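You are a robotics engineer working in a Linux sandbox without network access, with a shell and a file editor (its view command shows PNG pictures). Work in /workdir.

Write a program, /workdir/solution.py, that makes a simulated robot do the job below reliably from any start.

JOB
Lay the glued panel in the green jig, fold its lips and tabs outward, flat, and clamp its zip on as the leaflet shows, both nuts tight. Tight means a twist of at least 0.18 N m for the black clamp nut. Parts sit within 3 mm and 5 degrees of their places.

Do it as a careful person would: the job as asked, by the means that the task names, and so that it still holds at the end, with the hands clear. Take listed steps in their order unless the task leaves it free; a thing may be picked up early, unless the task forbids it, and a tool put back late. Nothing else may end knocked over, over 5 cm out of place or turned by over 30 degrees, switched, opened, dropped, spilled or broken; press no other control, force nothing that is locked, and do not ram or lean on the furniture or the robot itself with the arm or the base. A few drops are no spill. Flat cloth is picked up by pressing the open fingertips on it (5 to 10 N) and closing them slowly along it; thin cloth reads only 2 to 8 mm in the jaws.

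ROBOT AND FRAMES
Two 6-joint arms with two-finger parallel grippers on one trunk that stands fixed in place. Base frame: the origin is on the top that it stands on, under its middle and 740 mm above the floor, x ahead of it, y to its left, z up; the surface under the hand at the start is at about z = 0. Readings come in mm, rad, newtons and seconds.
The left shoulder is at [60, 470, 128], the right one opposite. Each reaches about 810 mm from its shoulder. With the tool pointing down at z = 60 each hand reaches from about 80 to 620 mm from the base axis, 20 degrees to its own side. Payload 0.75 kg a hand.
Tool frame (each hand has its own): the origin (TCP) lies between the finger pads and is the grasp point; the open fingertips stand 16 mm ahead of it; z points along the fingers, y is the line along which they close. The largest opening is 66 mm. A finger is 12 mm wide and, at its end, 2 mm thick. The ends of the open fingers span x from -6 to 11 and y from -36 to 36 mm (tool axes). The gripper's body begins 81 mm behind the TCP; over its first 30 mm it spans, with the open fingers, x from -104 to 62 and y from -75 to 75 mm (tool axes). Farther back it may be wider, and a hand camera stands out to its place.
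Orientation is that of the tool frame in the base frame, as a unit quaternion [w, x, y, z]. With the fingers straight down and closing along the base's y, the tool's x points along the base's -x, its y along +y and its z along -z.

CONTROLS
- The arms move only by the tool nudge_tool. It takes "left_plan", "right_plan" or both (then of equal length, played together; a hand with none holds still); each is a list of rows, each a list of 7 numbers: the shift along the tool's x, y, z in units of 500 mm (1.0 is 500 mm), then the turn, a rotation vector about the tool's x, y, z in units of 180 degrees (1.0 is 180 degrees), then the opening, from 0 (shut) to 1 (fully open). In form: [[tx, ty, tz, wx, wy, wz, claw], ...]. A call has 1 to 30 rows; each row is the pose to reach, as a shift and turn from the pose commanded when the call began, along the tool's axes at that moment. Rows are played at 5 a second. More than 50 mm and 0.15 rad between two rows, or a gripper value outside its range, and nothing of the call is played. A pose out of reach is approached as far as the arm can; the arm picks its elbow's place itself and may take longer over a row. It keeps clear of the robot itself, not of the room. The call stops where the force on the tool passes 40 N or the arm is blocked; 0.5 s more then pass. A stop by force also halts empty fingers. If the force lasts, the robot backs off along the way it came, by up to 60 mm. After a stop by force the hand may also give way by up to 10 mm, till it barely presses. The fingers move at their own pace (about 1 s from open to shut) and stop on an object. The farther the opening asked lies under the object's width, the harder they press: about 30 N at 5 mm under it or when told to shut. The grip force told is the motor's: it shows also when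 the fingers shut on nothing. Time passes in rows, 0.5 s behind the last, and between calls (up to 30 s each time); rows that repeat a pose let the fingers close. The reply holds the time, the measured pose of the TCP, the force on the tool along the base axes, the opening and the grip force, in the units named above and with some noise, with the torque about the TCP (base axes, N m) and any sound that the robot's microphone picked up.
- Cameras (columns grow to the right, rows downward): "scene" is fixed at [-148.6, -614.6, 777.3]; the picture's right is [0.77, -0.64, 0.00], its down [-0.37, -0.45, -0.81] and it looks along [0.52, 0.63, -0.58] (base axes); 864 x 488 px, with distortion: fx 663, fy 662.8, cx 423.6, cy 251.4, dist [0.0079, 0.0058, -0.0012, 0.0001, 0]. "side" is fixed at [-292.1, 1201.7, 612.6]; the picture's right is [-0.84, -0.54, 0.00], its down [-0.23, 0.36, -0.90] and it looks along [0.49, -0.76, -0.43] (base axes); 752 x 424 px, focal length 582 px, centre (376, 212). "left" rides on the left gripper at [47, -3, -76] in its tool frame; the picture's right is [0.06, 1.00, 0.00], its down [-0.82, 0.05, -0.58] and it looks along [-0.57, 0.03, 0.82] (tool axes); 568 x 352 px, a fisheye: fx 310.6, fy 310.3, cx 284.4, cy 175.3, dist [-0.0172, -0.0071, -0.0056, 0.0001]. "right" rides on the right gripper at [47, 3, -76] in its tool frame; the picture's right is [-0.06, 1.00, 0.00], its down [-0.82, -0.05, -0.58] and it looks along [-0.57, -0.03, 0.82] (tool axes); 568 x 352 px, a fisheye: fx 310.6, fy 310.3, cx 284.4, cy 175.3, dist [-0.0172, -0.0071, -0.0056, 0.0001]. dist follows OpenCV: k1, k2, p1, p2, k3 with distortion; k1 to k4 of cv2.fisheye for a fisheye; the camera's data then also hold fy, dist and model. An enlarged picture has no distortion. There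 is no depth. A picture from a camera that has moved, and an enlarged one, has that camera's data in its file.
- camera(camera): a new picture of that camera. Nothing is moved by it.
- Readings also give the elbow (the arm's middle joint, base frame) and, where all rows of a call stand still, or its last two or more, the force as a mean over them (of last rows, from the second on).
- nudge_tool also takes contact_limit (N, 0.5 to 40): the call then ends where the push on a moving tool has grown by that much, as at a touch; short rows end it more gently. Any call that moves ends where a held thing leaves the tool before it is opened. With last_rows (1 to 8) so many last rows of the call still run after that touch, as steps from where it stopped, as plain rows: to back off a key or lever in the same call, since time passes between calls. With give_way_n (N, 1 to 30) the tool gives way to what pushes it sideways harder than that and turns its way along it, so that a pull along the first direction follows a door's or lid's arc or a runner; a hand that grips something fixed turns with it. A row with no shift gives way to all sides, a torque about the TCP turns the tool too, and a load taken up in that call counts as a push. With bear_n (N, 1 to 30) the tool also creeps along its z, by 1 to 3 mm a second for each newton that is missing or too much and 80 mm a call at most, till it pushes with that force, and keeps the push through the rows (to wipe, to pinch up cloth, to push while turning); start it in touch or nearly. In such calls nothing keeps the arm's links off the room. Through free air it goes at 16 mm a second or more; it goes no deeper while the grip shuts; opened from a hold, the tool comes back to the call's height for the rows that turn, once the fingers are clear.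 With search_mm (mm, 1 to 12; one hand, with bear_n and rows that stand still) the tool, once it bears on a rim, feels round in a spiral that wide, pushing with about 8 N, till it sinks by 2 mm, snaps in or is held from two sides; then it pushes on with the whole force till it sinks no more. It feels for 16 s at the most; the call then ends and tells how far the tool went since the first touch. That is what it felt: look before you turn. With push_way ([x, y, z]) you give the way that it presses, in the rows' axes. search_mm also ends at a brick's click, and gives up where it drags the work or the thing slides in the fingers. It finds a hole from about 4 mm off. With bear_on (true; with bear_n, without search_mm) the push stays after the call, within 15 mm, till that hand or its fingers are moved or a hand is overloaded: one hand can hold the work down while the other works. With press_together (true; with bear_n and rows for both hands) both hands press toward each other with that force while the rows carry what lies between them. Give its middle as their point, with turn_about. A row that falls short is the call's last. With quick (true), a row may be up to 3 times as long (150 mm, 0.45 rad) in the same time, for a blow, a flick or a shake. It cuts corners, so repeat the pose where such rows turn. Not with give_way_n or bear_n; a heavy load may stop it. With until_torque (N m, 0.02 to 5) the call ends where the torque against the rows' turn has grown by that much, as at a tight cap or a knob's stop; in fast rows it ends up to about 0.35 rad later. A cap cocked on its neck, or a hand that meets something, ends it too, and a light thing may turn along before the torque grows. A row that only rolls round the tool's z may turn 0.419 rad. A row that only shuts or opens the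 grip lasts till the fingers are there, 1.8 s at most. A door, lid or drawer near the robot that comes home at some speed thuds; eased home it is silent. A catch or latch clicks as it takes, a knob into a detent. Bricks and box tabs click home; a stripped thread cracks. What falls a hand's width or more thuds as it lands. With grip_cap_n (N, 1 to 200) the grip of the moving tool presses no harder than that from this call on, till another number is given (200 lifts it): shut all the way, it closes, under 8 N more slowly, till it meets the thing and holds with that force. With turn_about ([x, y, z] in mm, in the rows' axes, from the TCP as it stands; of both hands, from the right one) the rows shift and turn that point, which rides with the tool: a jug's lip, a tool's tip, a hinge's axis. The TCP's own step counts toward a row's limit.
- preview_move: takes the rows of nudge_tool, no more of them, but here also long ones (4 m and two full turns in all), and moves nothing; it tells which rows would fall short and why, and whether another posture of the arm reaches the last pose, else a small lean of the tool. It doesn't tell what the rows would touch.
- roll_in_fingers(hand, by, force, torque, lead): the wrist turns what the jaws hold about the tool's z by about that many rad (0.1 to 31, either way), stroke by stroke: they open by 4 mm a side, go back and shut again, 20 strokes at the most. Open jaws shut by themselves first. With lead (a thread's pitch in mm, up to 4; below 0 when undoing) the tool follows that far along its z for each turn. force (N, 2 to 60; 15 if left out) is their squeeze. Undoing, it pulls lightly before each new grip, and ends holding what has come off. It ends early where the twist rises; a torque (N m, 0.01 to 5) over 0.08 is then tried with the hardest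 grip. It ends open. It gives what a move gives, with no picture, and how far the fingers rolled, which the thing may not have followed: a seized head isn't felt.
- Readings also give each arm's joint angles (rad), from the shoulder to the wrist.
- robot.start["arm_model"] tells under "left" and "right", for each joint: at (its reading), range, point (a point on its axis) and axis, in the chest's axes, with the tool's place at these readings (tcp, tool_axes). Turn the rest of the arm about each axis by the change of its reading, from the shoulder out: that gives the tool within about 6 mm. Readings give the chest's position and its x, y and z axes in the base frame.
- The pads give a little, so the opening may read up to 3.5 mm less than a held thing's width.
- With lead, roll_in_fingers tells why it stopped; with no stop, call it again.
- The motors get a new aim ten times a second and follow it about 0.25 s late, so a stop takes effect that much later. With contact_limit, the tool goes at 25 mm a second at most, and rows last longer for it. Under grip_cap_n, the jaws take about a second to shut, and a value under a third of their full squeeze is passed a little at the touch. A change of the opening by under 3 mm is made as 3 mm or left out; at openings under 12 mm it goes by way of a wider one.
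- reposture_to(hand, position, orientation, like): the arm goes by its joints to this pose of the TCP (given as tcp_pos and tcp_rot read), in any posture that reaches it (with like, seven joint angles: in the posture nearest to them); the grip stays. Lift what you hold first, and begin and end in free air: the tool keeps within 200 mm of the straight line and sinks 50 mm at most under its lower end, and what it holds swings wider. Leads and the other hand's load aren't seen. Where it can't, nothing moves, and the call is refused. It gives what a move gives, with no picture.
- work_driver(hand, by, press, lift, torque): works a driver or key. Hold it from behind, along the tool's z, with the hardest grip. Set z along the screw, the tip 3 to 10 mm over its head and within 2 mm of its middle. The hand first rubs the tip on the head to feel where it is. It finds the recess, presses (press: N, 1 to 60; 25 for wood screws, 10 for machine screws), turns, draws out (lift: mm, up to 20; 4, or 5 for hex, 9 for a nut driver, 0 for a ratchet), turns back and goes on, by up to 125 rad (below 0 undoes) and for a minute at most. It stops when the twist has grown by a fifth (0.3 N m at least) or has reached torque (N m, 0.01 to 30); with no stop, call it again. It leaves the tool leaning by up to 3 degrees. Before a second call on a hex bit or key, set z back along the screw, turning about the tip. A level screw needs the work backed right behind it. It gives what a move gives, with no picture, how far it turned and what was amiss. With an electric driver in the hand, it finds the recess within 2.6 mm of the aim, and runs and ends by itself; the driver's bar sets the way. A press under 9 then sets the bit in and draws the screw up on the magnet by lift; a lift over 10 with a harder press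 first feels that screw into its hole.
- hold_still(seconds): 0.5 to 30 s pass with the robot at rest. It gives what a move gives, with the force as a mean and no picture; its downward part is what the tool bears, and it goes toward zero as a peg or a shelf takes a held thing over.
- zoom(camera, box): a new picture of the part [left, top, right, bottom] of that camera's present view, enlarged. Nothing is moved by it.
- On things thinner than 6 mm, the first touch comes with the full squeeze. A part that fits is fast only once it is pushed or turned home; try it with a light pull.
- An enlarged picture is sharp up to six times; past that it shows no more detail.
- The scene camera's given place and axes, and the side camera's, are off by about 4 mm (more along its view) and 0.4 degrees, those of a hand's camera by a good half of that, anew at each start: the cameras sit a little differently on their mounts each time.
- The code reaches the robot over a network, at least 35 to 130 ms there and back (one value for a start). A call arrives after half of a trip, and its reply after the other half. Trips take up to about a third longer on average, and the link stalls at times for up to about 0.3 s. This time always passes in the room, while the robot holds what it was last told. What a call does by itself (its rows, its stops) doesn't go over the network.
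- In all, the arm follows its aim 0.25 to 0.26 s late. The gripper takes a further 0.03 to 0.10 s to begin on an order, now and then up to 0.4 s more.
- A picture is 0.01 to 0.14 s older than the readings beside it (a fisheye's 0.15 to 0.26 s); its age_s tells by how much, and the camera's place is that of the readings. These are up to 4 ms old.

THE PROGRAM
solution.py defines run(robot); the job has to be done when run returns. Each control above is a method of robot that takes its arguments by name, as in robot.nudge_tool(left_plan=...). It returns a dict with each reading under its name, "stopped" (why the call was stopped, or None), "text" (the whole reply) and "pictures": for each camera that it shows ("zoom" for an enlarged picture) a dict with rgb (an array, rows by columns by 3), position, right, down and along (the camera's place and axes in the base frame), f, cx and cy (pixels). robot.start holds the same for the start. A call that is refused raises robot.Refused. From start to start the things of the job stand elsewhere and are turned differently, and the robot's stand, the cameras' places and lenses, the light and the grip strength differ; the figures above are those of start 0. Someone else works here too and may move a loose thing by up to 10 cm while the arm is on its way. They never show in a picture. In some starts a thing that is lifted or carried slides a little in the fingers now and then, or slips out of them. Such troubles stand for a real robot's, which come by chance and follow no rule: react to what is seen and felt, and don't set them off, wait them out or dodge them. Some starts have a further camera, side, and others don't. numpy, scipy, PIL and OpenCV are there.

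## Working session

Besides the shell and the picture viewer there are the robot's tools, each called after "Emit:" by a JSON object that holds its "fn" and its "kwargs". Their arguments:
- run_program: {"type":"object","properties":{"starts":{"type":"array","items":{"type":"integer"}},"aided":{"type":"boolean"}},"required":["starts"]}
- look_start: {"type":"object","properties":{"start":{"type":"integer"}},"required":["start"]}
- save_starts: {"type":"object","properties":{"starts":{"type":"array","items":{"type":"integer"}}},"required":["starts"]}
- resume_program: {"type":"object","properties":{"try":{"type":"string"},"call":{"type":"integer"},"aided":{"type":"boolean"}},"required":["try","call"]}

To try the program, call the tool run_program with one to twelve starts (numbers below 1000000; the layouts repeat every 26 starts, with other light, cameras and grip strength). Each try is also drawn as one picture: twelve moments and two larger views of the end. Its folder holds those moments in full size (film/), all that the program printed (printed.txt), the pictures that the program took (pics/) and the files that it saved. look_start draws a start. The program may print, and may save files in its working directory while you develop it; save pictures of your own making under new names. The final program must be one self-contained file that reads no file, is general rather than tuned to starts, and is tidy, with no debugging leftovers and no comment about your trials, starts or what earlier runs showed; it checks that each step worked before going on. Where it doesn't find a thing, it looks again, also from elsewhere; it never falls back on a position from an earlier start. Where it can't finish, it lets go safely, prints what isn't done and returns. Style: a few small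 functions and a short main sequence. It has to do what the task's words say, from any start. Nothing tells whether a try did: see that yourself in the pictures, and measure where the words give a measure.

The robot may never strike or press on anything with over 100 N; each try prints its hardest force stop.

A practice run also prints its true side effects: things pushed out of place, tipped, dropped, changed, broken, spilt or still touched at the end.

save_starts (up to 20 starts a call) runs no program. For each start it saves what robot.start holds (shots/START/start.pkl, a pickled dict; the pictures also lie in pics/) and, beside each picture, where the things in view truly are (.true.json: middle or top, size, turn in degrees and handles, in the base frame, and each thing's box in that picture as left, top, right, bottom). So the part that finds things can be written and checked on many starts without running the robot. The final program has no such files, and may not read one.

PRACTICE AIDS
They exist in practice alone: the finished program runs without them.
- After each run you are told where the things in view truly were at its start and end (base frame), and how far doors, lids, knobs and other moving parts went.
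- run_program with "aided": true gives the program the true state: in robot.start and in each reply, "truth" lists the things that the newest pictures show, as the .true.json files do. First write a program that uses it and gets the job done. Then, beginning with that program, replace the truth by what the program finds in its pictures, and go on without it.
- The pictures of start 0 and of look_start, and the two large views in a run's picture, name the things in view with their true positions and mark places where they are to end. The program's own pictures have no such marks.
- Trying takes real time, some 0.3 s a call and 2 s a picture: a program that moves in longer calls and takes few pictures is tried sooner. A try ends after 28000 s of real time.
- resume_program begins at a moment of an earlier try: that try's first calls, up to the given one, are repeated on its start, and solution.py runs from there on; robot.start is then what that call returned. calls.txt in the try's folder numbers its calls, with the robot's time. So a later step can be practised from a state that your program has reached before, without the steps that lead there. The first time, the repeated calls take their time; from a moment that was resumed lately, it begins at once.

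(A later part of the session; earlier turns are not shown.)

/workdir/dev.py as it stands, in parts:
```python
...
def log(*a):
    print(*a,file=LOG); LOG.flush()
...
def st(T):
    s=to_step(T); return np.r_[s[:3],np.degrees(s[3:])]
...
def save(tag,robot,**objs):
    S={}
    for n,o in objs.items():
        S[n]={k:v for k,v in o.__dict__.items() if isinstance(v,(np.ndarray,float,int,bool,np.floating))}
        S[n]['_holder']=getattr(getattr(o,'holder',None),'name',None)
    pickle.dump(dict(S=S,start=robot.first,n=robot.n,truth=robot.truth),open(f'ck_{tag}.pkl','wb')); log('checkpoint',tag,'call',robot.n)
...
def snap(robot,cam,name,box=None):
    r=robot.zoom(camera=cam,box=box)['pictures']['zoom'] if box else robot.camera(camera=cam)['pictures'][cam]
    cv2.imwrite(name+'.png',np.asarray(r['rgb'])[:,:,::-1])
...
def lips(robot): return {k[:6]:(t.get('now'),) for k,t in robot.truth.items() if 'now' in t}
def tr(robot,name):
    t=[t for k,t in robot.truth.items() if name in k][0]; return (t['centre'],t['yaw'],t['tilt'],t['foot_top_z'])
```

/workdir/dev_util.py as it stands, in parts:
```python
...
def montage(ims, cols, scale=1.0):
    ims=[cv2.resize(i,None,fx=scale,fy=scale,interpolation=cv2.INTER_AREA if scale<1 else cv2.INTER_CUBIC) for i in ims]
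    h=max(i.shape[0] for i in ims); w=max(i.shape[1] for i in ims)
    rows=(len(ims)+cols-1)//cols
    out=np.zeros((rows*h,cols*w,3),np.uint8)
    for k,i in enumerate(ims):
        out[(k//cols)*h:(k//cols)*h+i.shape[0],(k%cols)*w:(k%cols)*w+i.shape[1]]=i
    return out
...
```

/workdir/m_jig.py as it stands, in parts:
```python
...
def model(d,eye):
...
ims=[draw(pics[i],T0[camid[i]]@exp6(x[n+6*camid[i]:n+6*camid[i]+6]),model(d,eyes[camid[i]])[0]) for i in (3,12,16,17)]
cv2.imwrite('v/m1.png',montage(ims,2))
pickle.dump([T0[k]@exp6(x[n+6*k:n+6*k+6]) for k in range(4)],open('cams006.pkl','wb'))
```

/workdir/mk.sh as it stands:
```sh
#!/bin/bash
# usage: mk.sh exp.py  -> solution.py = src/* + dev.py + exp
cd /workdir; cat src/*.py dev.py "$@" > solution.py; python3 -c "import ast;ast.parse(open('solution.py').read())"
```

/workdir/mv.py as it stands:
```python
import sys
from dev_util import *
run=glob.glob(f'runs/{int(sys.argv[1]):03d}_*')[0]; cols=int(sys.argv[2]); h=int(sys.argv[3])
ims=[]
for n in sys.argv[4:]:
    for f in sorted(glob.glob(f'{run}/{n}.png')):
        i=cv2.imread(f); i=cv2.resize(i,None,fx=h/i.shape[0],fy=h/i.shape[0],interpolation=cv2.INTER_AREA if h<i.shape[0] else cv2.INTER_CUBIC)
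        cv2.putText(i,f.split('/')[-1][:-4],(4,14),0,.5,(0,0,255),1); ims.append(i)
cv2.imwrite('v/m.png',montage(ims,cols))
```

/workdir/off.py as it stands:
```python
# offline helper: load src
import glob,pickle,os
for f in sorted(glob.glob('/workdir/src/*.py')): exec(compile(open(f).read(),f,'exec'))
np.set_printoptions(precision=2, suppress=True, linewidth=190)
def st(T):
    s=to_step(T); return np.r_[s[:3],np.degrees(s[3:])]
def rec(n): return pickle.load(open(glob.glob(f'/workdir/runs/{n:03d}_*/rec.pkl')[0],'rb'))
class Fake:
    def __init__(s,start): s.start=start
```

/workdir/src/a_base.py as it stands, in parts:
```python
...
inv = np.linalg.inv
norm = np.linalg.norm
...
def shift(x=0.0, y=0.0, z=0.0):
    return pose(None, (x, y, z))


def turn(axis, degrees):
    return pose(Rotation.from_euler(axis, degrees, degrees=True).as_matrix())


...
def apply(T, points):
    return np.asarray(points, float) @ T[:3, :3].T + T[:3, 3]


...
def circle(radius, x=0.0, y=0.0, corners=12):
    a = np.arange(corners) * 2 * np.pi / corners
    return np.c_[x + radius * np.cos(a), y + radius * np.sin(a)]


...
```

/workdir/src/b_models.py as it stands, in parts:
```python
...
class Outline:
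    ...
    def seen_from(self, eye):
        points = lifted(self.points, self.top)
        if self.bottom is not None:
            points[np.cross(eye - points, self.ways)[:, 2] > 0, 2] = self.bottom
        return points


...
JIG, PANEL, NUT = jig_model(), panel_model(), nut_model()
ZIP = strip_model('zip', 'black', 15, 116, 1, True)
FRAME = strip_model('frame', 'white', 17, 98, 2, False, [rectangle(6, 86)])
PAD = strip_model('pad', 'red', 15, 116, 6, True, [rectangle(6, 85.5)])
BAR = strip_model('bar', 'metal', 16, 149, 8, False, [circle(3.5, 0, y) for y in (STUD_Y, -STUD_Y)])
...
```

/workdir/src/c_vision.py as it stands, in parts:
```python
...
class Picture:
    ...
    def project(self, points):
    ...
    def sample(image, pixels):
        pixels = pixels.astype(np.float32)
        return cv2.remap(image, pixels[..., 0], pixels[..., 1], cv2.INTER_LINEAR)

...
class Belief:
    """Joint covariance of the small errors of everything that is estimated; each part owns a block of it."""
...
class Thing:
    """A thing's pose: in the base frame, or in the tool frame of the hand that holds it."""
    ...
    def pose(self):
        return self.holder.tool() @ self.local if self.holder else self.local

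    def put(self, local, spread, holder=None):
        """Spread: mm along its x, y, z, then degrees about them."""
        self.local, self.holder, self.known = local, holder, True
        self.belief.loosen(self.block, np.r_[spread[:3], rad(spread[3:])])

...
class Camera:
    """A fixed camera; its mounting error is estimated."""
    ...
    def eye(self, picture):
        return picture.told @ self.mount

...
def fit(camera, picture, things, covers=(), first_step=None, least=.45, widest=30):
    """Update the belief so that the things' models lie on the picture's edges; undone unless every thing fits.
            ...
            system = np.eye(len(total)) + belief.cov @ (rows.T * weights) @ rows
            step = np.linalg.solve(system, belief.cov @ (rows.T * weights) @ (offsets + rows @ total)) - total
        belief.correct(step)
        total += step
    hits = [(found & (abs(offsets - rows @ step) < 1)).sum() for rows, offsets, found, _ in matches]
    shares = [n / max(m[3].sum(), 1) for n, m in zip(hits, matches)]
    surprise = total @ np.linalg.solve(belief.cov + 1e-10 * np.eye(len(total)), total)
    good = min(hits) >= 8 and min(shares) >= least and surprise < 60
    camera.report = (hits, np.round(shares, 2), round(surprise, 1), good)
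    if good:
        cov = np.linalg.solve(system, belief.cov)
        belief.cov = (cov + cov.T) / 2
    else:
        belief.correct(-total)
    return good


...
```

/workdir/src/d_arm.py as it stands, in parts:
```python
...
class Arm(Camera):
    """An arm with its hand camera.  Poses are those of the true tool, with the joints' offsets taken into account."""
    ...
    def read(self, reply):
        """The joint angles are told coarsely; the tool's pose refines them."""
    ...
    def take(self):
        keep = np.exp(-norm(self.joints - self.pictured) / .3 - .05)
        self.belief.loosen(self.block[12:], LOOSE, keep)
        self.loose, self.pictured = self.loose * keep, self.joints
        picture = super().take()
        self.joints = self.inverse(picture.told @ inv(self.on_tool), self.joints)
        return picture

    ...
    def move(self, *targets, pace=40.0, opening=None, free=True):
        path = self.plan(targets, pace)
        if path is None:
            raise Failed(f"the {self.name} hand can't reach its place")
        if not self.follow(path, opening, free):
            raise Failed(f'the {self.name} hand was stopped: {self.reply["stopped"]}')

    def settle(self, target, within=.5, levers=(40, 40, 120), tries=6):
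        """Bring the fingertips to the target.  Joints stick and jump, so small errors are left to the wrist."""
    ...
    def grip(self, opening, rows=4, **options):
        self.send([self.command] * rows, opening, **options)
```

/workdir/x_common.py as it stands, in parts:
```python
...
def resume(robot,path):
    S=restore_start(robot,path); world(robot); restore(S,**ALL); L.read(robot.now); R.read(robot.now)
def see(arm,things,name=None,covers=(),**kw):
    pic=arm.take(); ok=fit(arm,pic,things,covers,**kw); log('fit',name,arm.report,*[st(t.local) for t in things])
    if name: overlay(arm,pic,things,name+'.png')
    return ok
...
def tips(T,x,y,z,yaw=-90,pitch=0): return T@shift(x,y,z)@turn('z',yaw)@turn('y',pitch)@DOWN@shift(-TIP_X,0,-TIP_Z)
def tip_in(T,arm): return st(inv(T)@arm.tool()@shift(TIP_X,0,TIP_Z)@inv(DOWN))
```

View /workdir/v/m.png

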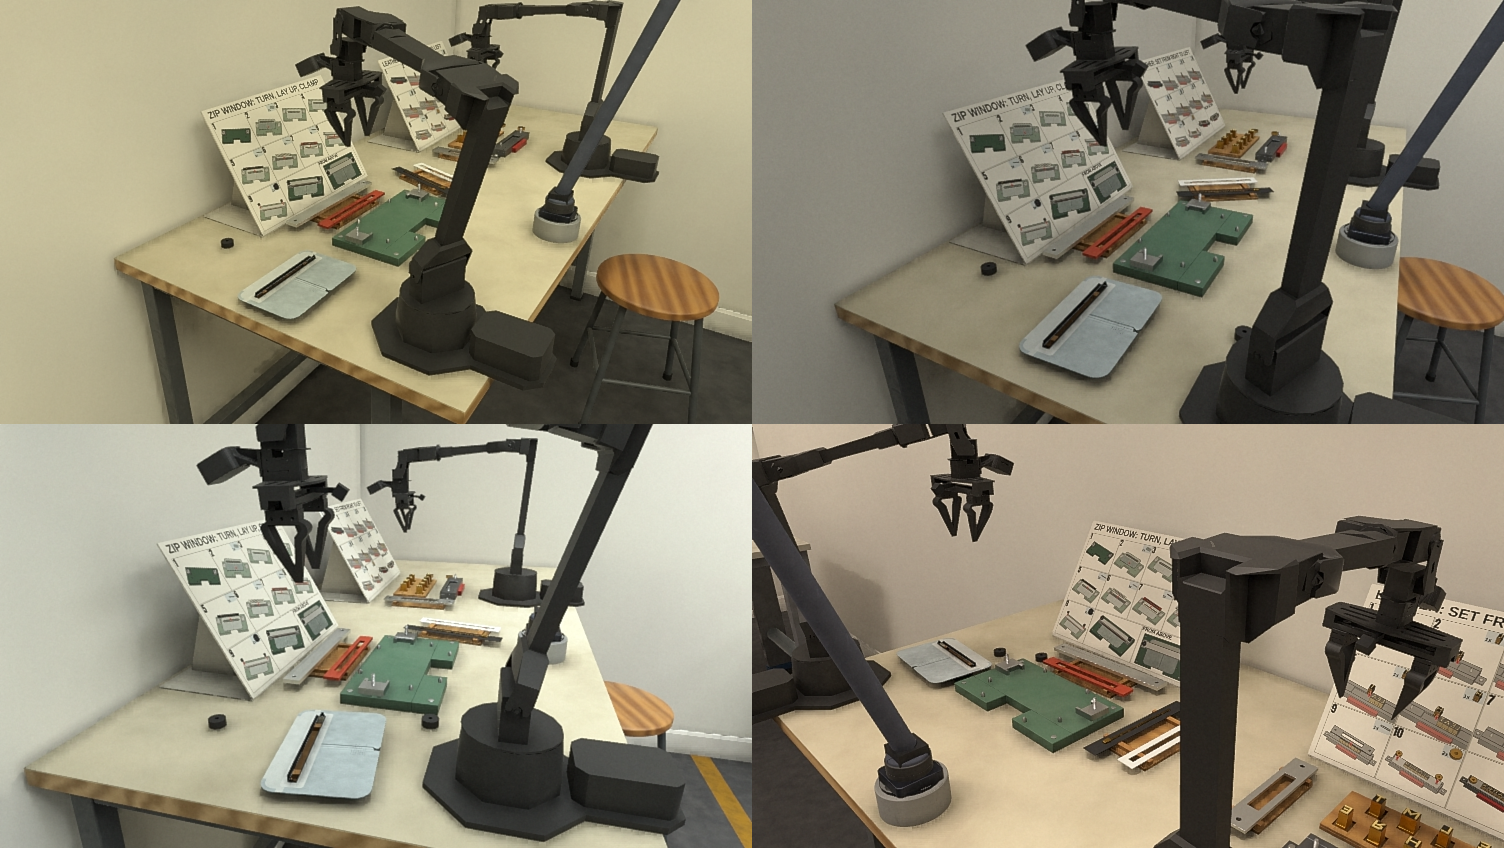

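```bash
cd /workdir && cat > e3.py <<'EOF'
def main(robot):
    resume(robot,'025_start0/ck_c.pkl')
    def rep(tag): log(tag,L.reply['t'],L.width,L.force,[v[0] for k,v in sorted(lips(robot).items())],tr(robot,'purse'),tip_in(jig.pose,L)[:3])
    grasp=tips(np.eye(4),51.4,-.8,-3.7)
    panel.put(inv(grasp),[1,1.5,1,.7,1,.7],L)
    see(L,[jig,panel],'a')
    goal=jig.pose@shift(-30.5,0,20)
    def at(z): return jig.pose@shift(-30.5,0,20+z)@inv(panel.local)
    L.move(at(25),pace=15); see(L,[jig,panel],'b')
    L.move(at(12),pace=5); L.settle(at(12)); rep('hover'); see(L,[jig,panel],'c'); log(st(inv(goal)@panel.pose))
    L.move(at(4),pace=3); rep('down'); log(st(inv(goal)@panel.pose))
    L.grip(39,5,grip_cap_n=200); rep('open')
    panel.put(goal,[1,1,.2,.1,.1,.5])
    L.move(tips(jig.pose,21,0,45),pace=10); rep('up'); see(L,[jig,panel],'d'); log(st(inv(jig.pose)@panel.pose))
    L.move(tips(jig.pose,0,0,33),pace=10,opening=0); L.settle(tips(jig.pose,0,0,33)); rep('over')
    save('d',robot,**ALL)
    L.move(tips(jig.pose,0,0,23),pace=3); rep('in')
    L.grip(26,6); rep('spread'); snap(robot,'left','e')
    L.move(tips(jig.pose,0,0,35),pace=5); L.move(tips(jig.pose,0,72,32),opening=0,pace=20); rep('tab'); snap(robot,'left','f')
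    save('e',robot,**ALL)
    L.move(tips(jig.pose,0,72,23.5),pace=3); rep('low')
    L.move(tips(jig.pose,0,88,23.5),pace=3); rep('swept')
    L.move(tips(jig.pose,0,88,20),pace=2); rep('press')
    L.move(tips(jig.pose,0,88,35),pace=5); rep('up')
    L.move(tips(jig.pose,0,-72,32),pace=30); L.move(tips(jig.pose,0,-72,23.5),pace=3); rep('low')
    L.move(tips(jig.pose,0,-88,23.5),pace=3); rep('swept')
    L.move(tips(jig.pose,0,-88,20),pace=2); rep('press')
    L.move(tips(jig.pose,0,-88,35),pace=5); rep('up')
    L.move(tips(jig.pose,0,80,90),opening=66); see(L,[jig,panel],'g'); log(st(inv(jig.pose)@panel.pose))
    save('f',robot,**ALL)
EOF
sed -i "s/camera.report = (hits, np.round(shares, 2), round(surprise, 1), good)/camera.report = ([int(h) for h in hits], np.round(shares, 2).tolist(), round(float(surprise), 1), bool(good))/" src/c_vision.py; ./mk.sh x_common.py e3.py
```

```text
(no output)
```

Emit:
{"fn": "resume_program", "kwargs": {"try": "025_start0", "call": 31, "aided": true}}

```text
start 0: the program ran to its end; ended at 105 s after 37 calls; force stops 0; side effects: none; picture: runs/026_start0/film.png
truly, at the start (base frame, mm): glued purse panel middle [341.0, 488.0, 15.0], turned -89.0 degrees; black zip middle [383.0, -82.0, 17.0], turned -19.0 degrees; white stiffener frame middle [362.0, -144.0, 15.0], turned -19.0 degrees; red press pad middle [438.0, 169.0, 17.0], turned -92.0 degrees; press bar middle [502.0, 168.0, 18.0], turned -92.0 degrees; black clamp nut middle [187.0, 311.0, 8.0], turned 86.0 degrees; black clamp nut middle [575.0, 447.0, 8.0], turned 150.0 degrees; letter r type middle [388.0, -461.0, 20.0], turned 90.0 degrees; letter m type middle [442.0, -483.0, 20.0], turned -90.0 degrees; letter e type middle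 [388.0, -417.0, 20.0], turned -90.0 degrees; letter t type middle [442.0, -439.0, 20.0], turned -90.0 degrees; type board middle [415.0, -505.0, 5.0], turned -90.0 degrees; leaflet middle [609.0, -505.0, 133.0], turned -90.0 degrees; slotted plate middle [370.0, -315.0, 17.0], turned 0.0 degrees; plate rest middle [370.0, -315.0, 7.0], turned -90.0 degrees; lower window lip middle [365.0, 489.0, 19.0], turned to 68.0 degrees (shut 0.0, open 110.0)
truly, at the end (base frame, mm): glued purse panel middle [305.0, 165.0, 21.0], turned -90.0 degrees; black zip middle [383.0, -82.0, 17.0], turned -19.0 degrees; white stiffener frame middle [362.0, -144.0, 15.0], turned -19.0 degrees; red press pad middle [438.0, 169.0, 17.0], turned -92.0 degrees; press bar middle [502.0, 168.0, 18.0], turned -92.0 degrees; black clamp nut middle [187.0, 311.0, 8.0], turned 86.0 degrees; black clamp nut middle [575.0, 447.0, 8.0], turned 150.0 degrees; first end tab middle [336.0, 253.0, 22.0], turned to -0.0 degrees (shut 0.0, open 110.0); upper window lip middle [344.0, 165.0, 22.0], turned to 7.8 degrees (shut 0.0, open 110.0); lower window lip middle [327.0, 165.0, 22.0], turned to 4.9 degrees (shut 0.0, open 110.0); bar rest middle [470.0, 168.0, 7.0], turned -92.0 degrees; letter r type middle [388.0, -461.0, 20.0], turned 90.0 degrees; letter m type middle [442.0, -483.0, 20.0], turned -90.0 degrees; letter e type middle [388.0, -417.0, 20.0], turned -90.0 degrees; letter t type middle [442.0, -439.0, 20.0], turned -90.0 degrees; type board middle [415.0, -505.0, 5.0], turned -90.0 degrees
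truly, parts that move: lower window lip turns from 0 (shut) to 110 (open) degrees: 68 at the start, 4.9 to 68 on the way, 4.9 at the end; upper window lip turns from 0 (shut) to 110 (open) degrees: 68 at the start, 7.8 to 68 on the way, 7.8 at the end; second end tab turns from 0 (shut) to 110 (open) degrees: 68 at the start, -0 to 68 on the way, -0 at the end; first end tab turns from 0 (shut) to 110 (open) degrees: 68 at the start, -0 to 68 on the way, -0 at the end
```

```bash
cd /workdir && cat runs/026*/log.txt; python3 mv.py 26 3 400 a c d e f g
```

```text
fit a ([0, 35], [0.0, 0.95], 2.2, False) [336.75 164.41   0.01  -0.     0.    -0.17] [  3.3  -51.4   12.3  127.28 127.28  -0.  ]
fit b ([25, 27], [0.68, 0.75], 2.5, True) [336.99 164.77   0.01  -0.     0.    -0.18] [  3.02 -52.78  12.39 127.2  127.31   0.23]
hover 60.9 33.2 [ 0.3 -0.8 -1.7] [68.0, 68.0, 68.0, 66.8] ([306.0, 164.0, 34.0], -90.0, 1, [32.0, 35.0]) [22.08 -0.54 29.29]
fit c ([48, 35], [0.67, 0.95], 0.8, True) [337.15 164.94   0.01  -0.     0.    -0.19] [  3.01 -52.76  12.49 127.11 127.15  -0.32]
[ 1.61  0.17 12.42  0.06 -0.43  0.03]
down 62.9 33.2 [-0.9 -0.3 -1. ] [68.0, 68.0, 68.0, 66.7] ([306.0, 164.0, 25.0], -90.0, 1, [23.0, 27.0]) [22.05 -0.49 19.96]
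[ 0.22  0.7   3.91  0.02  0.18 -0.21]
open 64.5 39.2 [ 0.5  0.1 -2.1] [68.0, 68.0, 68.0, 66.7] ([305.0, 164.0, 21.0], -90.0, 0, [20.0, 21.0]) [22.34 -0.24 20.1 ]
up 66.3 39.2 [ 1.9 -1.9 -0.2] [68.0, 68.0, 68.0, 66.7] ([305.0, 164.0, 21.0], -90.0, 0, [20.0, 21.0]) [21.36  0.23 45.43]
fit d ([58, 57], [0.62, 0.95], 1.1, True) [336.46 165.1    0.    -0.     0.    -0.18] [306.44 164.38  20.04  -0.     0.    -0.17]
[-30.03  -0.81  20.04   0.    -0.     0.01]
over 76.6 0.0 [-0.9  0.4 -1.4] [68.0, 68.0, 68.0, 66.7] ([305.0, 164.0, 21.0], -90.0, 0, [20.0, 21.0]) [-0.11 -0.22 33.78]
checkpoint d call 51
in 78.6 0.0 [-0.1  0.9 -0.8] [68.0, 68.0, 68.0, 66.7] ([305.0, 164.0, 21.0], -90.0, 0, [20.0, 21.0]) [ 0.09  0.02 22.96]
spread 80.8 25.9 [ 1.  -1.4 -0.9] [68.0, 4.9, 68.0, 7.8] ([305.0, 164.0, 21.0], -90.0, 0, [20.0, 21.0]) [-0.06 -0.4  23.41]
tab 84.6 0.0 [-4.8  2.6 -1.9] [68.0, 4.9, 68.0, 7.8] ([305.0, 164.0, 21.0], -90.0, 0, [20.0, 21.0]) [-0.57 71.01 31.66]
checkpoint e call 57
low 86.5 0.0 [ 2.3 -0.2 -1. ] [68.0, 4.9, 68.0, 7.8] ([305.0, 164.0, 21.0], -90.0, 0, [20.0, 21.0]) [ 0.85 72.62 22.81]
swept 88.9 0.0 [ 0.8 -1.3 -1.4] [29.8, 4.9, 68.0, 7.8] ([305.0, 166.0, 21.0], -90.0, 0, [20.0, 21.0]) [-0.17 87.38 23.75]
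press 90.5 0.0 [-4.1  2.5 -2. ] [-0.0, 4.9, 68.0, 7.8] ([305.0, 166.0, 21.0], -90.0, 0, [20.0, 21.0]) [ 0.06 88.33 20.75]
up 92.3 0.0 [-0.5  0.5 -1.1] [-0.0, 4.9, 68.0, 7.8] ([305.0, 166.0, 21.0], -90.0, 0, [20.0, 21.0]) [ 1.06 87.86 35.88]
low 96.5 0.0 [ 3.3 -5.8 -1.8] [-0.0, 4.9, 68.0, 7.8] ([305.0, 166.0, 21.0], -90.0, 0, [20.0, 21.0]) [ -0.29 -71.78  20.38]
swept 98.9 0.0 [ 5.8 -7.8  0.3] [-0.0, 4.9, 19.3, 7.8] ([306.0, 165.0, 21.0], -90.0, 0, [20.0, 21.0]) [  1.13 -88.9   23.34]
press 100.5 0.0 [-1.7  1.3 -1.9] [-0.0, 4.9, -0.0, 7.8] ([305.0, 165.0, 21.0], -90.0, 0, [20.0, 21.0]) [  0.45 -88.74  21.26]
up 102.3 0.0 [ 0.4 -1.8 -1.3] [-0.0, 4.9, -0.0, 7.8] ([305.0, 165.0, 21.0], -90.0, 0, [20.0, 21.0]) [  0.2  -88.31  35.71]
fit g ([143, 98], [0.78, 0.85], 8.1, True) [336.28 164.42  -0.05  -0.     0.    -0.15] [306.09 164.76  20.23  -0.1   -0.02  -0.19]
[-30.19   0.26  20.28  -0.1   -0.02  -0.03]
checkpoint f call 68
```

View /workdir/v/m.png

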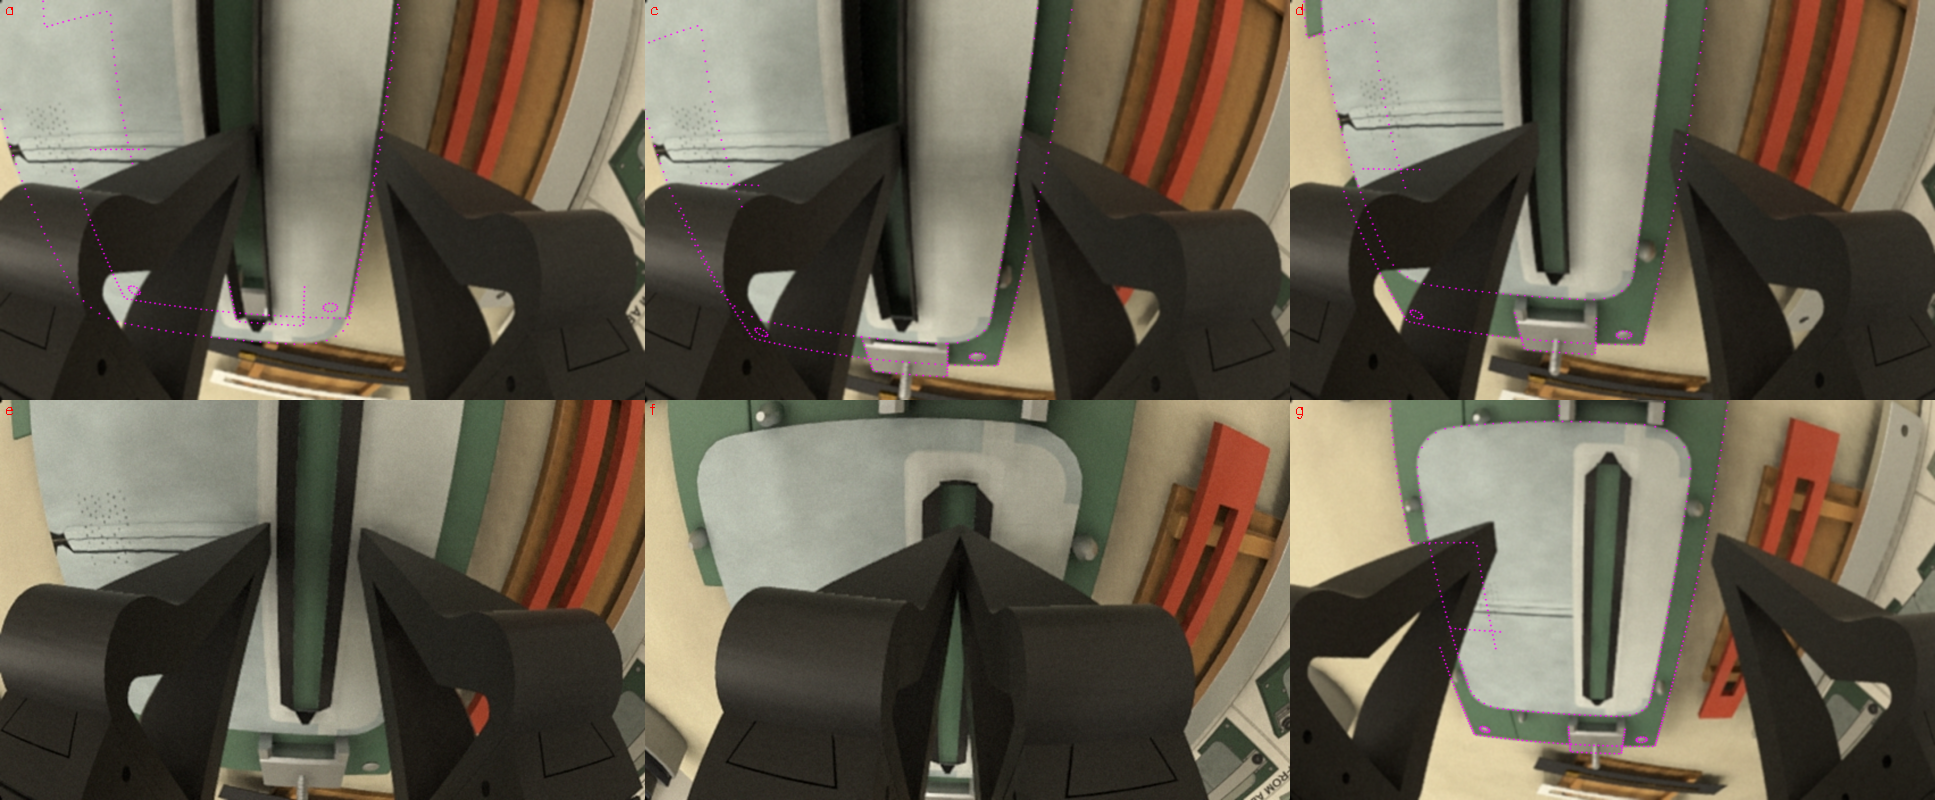

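```bash
cd /workdir
python3 - <<'EOF'
from dev_util import *
fs=[f'runs/009_start4/pics/{n}.png' for n in ['102_right','099_right','117_right','052_left','056_left','061_left','066_left','070_left','075_left','079_left','082_left','084_left']]
cv2.imwrite('v/m.png',montage([cv2.imread(f) for f in fs],3,1.1))
EOF
```

```text
(no output)
```

View /workdir/v/m.png

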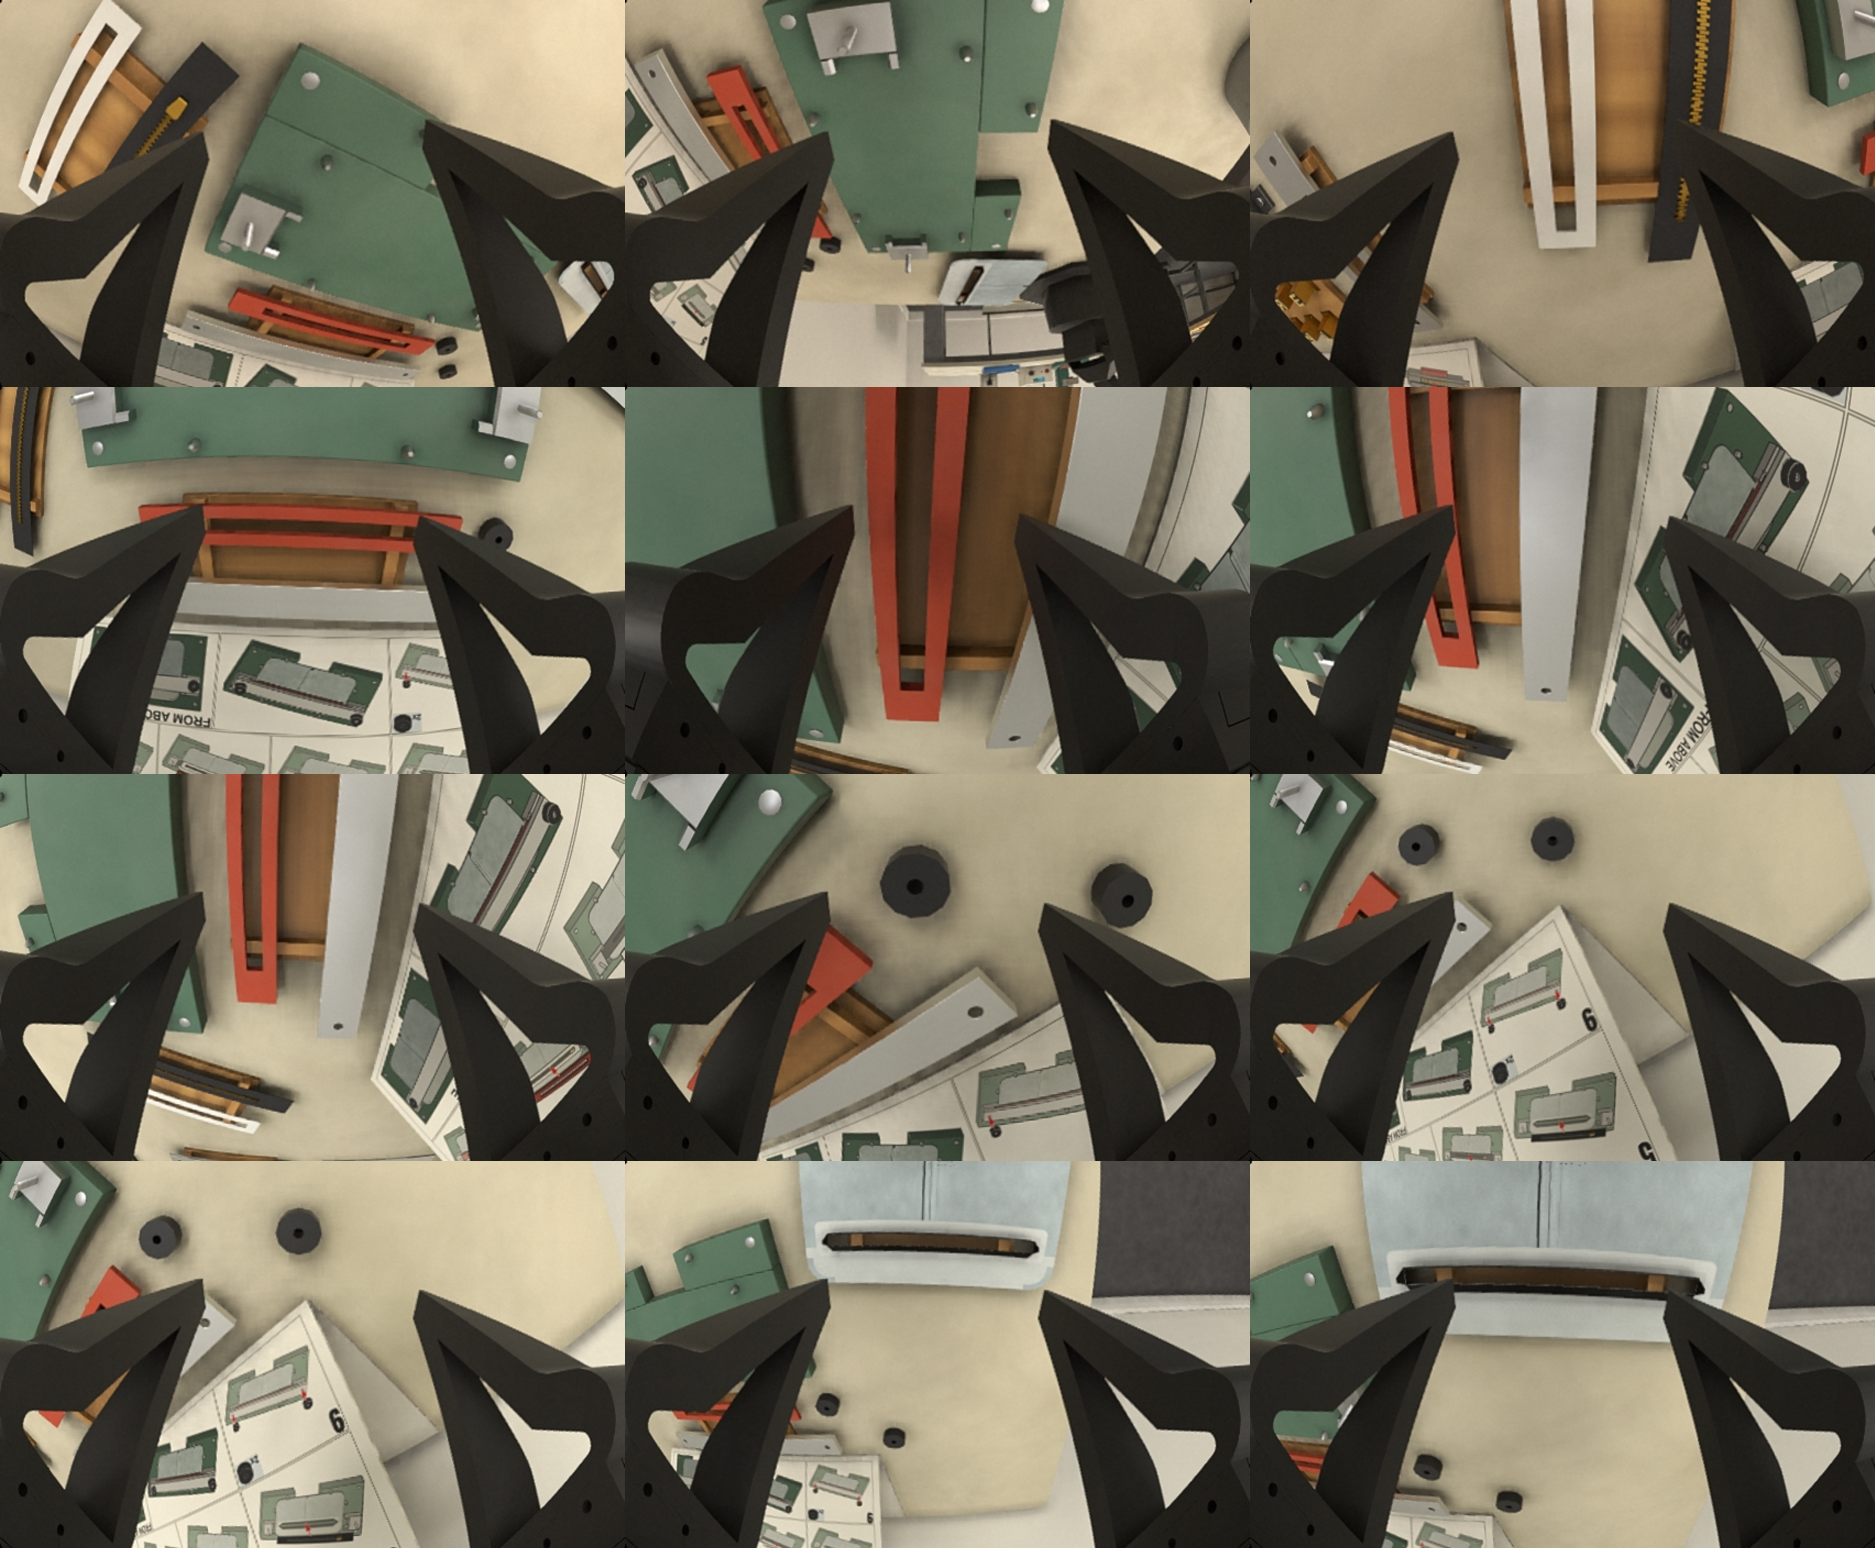

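```bash
cd /workdir && cat >> off.py <<'EOF'
from dev_util import montage
def overlay(camera,picture,things,sc=2):
    im=cv2.resize(np.clip(picture.rgb[:,:,::-1],0,255).astype(np.uint8),None,fx=sc,fy=sc,interpolation=cv2.INTER_CUBIC)
    for t in things:
        T=inv(camera.eye(picture))@t.pose
        for o in t.model.outlines:
            P=apply(T,o.seen_from(inv(T)[:3,3]))
            for u,v in (picture.project(P[P[:,2]>5])+.5)*sc-.5:
                if abs(u)<5000 and abs(v)<5000: cv2.circle(im,(int(u*16),int(v*16)),16,(255,0,255),-1,cv2.LINE_AA,4)
    return im
def tpose(t): return shift(t['centre'][0],t['centre'][1],t['foot_top_z'][0])@turn('z',t['yaw']+90)
def replay(robot,cam,reply):
    robot.camera=lambda camera: reply
    if isinstance(cam,Arm): cam.read(reply)
    return cam.take()
def rectify(cam,pic,T,hx,hy,sc=4,z=0):
    xs,ys=np.meshgrid(np.arange(-hx,hx,1/sc),np.arange(-hy,hy,1/sc),indexing='ij')
    px=pic.project(apply(inv(cam.eye(pic))@T,np.stack([xs,ys,np.full_like(xs,z)],-1)))
    return np.clip(pic.sample(pic.rgb,px),0,255).astype(np.uint8)[:,:,::-1].copy()
EOF
cat > m_parts.py <<'EOF'
exec(open('off.py').read())
D=rec(9); rb=Fake(D['start']); B=Belief(); scene=Camera(rb,B,'scene'); L=Arm(rb,B,'left'); R=Arm(rb,B,'right')
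cams=dict(scene=scene,left=L,right=R)
jig,panel,zipper,frame,pad,bar,n1,n2=[Thing(B,m) for m in (JIG,PANEL,ZIP,FRAME,PAD,BAR,NUT,NUT)]
tr={}
for t in D['start']['truth']: tr.setdefault(t['name'],[]).append(t)
for th,n,k in [(panel,'glued purse panel',0),(zipper,'black zip',0),(frame,'white stiffener frame',0),(pad,'red press pad',0),(bar,'press bar',0),(n1,'black clamp nut',0),(n2,'black clamp nut',1)]:
    th.put(tpose(tr[n][k]),[4,4,3,1,1,2] if th.model is not NUT else [4,4,.2,.1,.1,.1]); th.true=th.local
jig.put(shift(336,115),[8,8,.1,.02,.02,3])
ims={}
for i,(k,kw,r) in enumerate(D['calls']):
    if k!='camera': continue
    cam=cams[kw['camera']]; pic=replay(rb,cam,r); out=f'{i+1} {cam.name[0]}'; ok=[]
    for th in (jig,panel,zipper,frame,pad,bar,n1,n2):
        px=pic.project(apply(inv(cam.eye(pic)),th.pose[:3,3])); d=norm(th.pose[:3,3]-cam.eye(pic)[:3,3])
        if (px>-50).all() and (px<pic.size+20).all() and (d<300 or cam is scene):
            g=fit(cam,pic,[th]); out+=f' | {th.name} {cam.report[0][0]} {cam.report[1][0]} {cam.report[2]}{"" if g else " BAD"}'; ok.append(th)
    print(out); ims[i+1]=overlay(cam,pic,ok)
    if i+1 in (102,106,108,113,115,56,61,75): ims[f'r{i+1}']=(cam,pic,cam.eye(pic))
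for th in (panel,zipper,frame,pad,bar,n1,n2): print(th.name,st(inv(th.true)@th.local))
cv2.imwrite('v/m.png',montage([ims[k] for k in (102,106,113,56,61,75)],2,.8))
out=[]
for k,th,z in [(102,zipper,1),(108,zipper,1),(113,frame,2),(115,frame,2),(56,pad,6),(61,bar,8)]:
    cam,pic,E=ims[f'r{k}']; cam.eye=lambda p:E; im=rectify(cam,pic,th.pose,22,160,5,z)
    for y in range(-150,151,10): cv2.line(im,((y+160)*5,0),((y+160)*5,8 if y%50 else 20),(0,0,255))
    for x in range(-20,21,5): cv2.line(im,(0,(x+22)*5),(10,(x+22)*5),(0,0,255))
    out.append(im)
cv2.imwrite('v/m1.png',np.vstack(out))
EOF
python3 m_parts.py
```

```text
2 s | jig 320 0.87 0.6 | panel 146 0.96 0.3 | zip 69 0.53 0.0 | frame 141 0.68 0.2 | pad 196 0.89 1.2 | bar 164 0.87 0.9 | nut 24 1.0 0.0 | nut 24 1.0 0.0Traceback (most recent call last):
  File "/workdir/m_parts.py", line 13, in <module>
    cam=cams[kw['camera']]; pic=replay(rb,cam,r); out=f'{i+1} {cam.name[0]}'; ok=[]
                                ~~~~~~^^^^^^^^^^
  File "<string>", line 23, in replay
  File "/workdir/src/d_arm.py", line 55, in read
    w, x, y, z = reply[self.name + '_tcp_rot']
                 ~~~~~^^^^^^^^^^^^^^^^^^^^^^^^
KeyError: 'left_tcp_rot'
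```

```bash
cd /workdir && sed -i "s/    if isinstance(cam,Arm): cam.read(reply)//" off.py && sed -i "s/    if k!='camera': continue/    if k!='camera':\n        if 'left_tcp_rot' in r: L.read(r); R.read(r)\n        continue/" m_parts.py && python3 m_parts.py
```

```text
2 s | jig 320 0.87 0.6 | panel 146 0.96 0.3 | zip 69 0.53 0.0 | frame 141 0.68 0.2 | pad 196 0.89 1.2 | bar 164 0.87 0.9 | nut 24 1.0 0.0 | nut 24 1.0 0.0
4 l
6 l | jig 184 0.84 1.6 | pad 81 0.98 1.6 | nut 0 0.0 0.0 BAD
8 l | jig 151 0.73 19.1 | zip 3 1.0 1.9 BAD | pad 75 0.95 0.5
10 l | jig 133 0.72 3.2 | pad 79 0.66 3.2
44 l | jig 115 0.67 13.0 | pad 115 0.9 3.2 | bar 81 1.0 1.0 | nut 1 1.0 0.0 BAD
46 l | jig 33 0.38 2.3 BAD | pad 162 0.92 3.1 | bar 104 0.95 5.0
48 l | jig 3 0.13 0.4 BAD | pad 117 0.77 7.2 | bar 64 0.97 2.0
50 l | jig 17 0.37 4.9 BAD | pad 144 0.92 5.6 | bar 73 0.97 1.9
52 l | jig 0 0.0 0.0 BAD | pad 67 0.74 9.0 | bar 126 1.0 2.3
54 l | jig 0 0.0 0.0 BAD | pad 44 1.0 9.5 | bar 111 1.0 3.8
56 l | jig 29 0.51 16.5 | pad 119 0.77 0.7 | bar 117 0.98 4.6
58 l | pad 33 0.94 0.5 | nut 24 1.0 0.3 | nut 24 1.0 0.6
60 l | jig 22 0.56 2.1 | pad 14 1.0 5.9 | bar 108 1.0 0.7 | nut 16 0.67 0.8 | nut 5 0.36 2.2 BAD
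62 l | pad 25 0.96 3.2 | nut 24 1.0 1.3 | nut 21 0.88 4.1
64 l | nut 24 1.0 0.4 | nut 24 1.0 1.4
66 l | pad 0 0.0 0.0 BAD | bar 3 1.0 0.6 BAD | nut 7 0.78 0.7 BAD | nut 14 0.58 5.1
68 l | nut 17 0.71 5.4 | nut 24 1.0 1.0
70 l | panel 86 1.0 1.1
72 l | panel 62 1.0 5.0
74 l | panel 82 1.0 8.2
76 l | panel 65 1.0 13.6 | nut 0 0.0 0.0 BAD | nut 0 0.0 0.0 BAD
78 l | panel 11 0.33 2.6 BAD | nut 0 0.0 0.0 BAD | nut 0 0.0 0.0 BAD
80 l | panel 73 0.92 4.7
83 r | zip 115 1.01 2.5 | frame 22 0.96 1.0
85 r | jig 205 0.72 8.9
87 r | zip 26 0.67 13.7 | frame 139 0.99 40.3
89 r | zip 65 0.8 5.3 | frame 94 0.9 2.9
91 r | jig 62 0.87 8.0 | zip 83 1.0 7.3 | frame 104 1.0 13.8
93 r | zip 84 1.0 13.7 | frame 50 1.0 4.9
95 r | jig 50 0.79 8.4 | zip 69 0.82 27.8 | frame 69 0.82 27.8
97 r | zip 42 0.68 25.5 | frame 140 0.99 26.2
99 r | zip 15 0.6 0.9 | frame 116 0.82 71.8 BAD
101 r | zip 38 0.78 7.1 | frame 134 0.94 2.0
panel [ 0.24 -1.79  0.31  0.03 -0.32  0.37]
zip [-1.96  0.5   0.72  0.14  0.65 -0.35]
frame [-3.17  0.41  1.04 -0.33  1.4  -0.33]
pad [-0.19 -1.26  0.23 -0.08  0.57 -0.05]
bar [ 0.15 -1.71 -0.73 -0.17 -0.67 -0.09]
nut [ 0.85  1.08 -0.04  0.01 -0.    0.  ]
nut [ 1.04  0.06  0.   -0.01 -0.   -0.  ]Traceback (most recent call last):
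  File "/workdir/m_parts.py", line 23, in <module>
    cv2.imwrite('v/m.png',montage([ims[k] for k in (102,106,113,56,61,75)],2,.8))
                                   ~~~^^^
KeyError: 102
```

```bash
cd /workdir && sed -i "s/(102,106,108,113,115,56,61,75)/(87,91,93,97,99,48,52,64)/; s/(102,106,113,56,61,75)/(87,93,99,48,52,64)/; s/\[(102,zipper,1),(108,zipper,1),(113,frame,2),(115,frame,2),(56,pad,6),(61,bar,8)\]/[(87,zipper,1),(93,zipper,1),(97,frame,2),(99,frame,2),(48,pad,6),(52,bar,8)]/" m_parts.py && python3 m_parts.py >/dev/null
```

```text
(no output)
```

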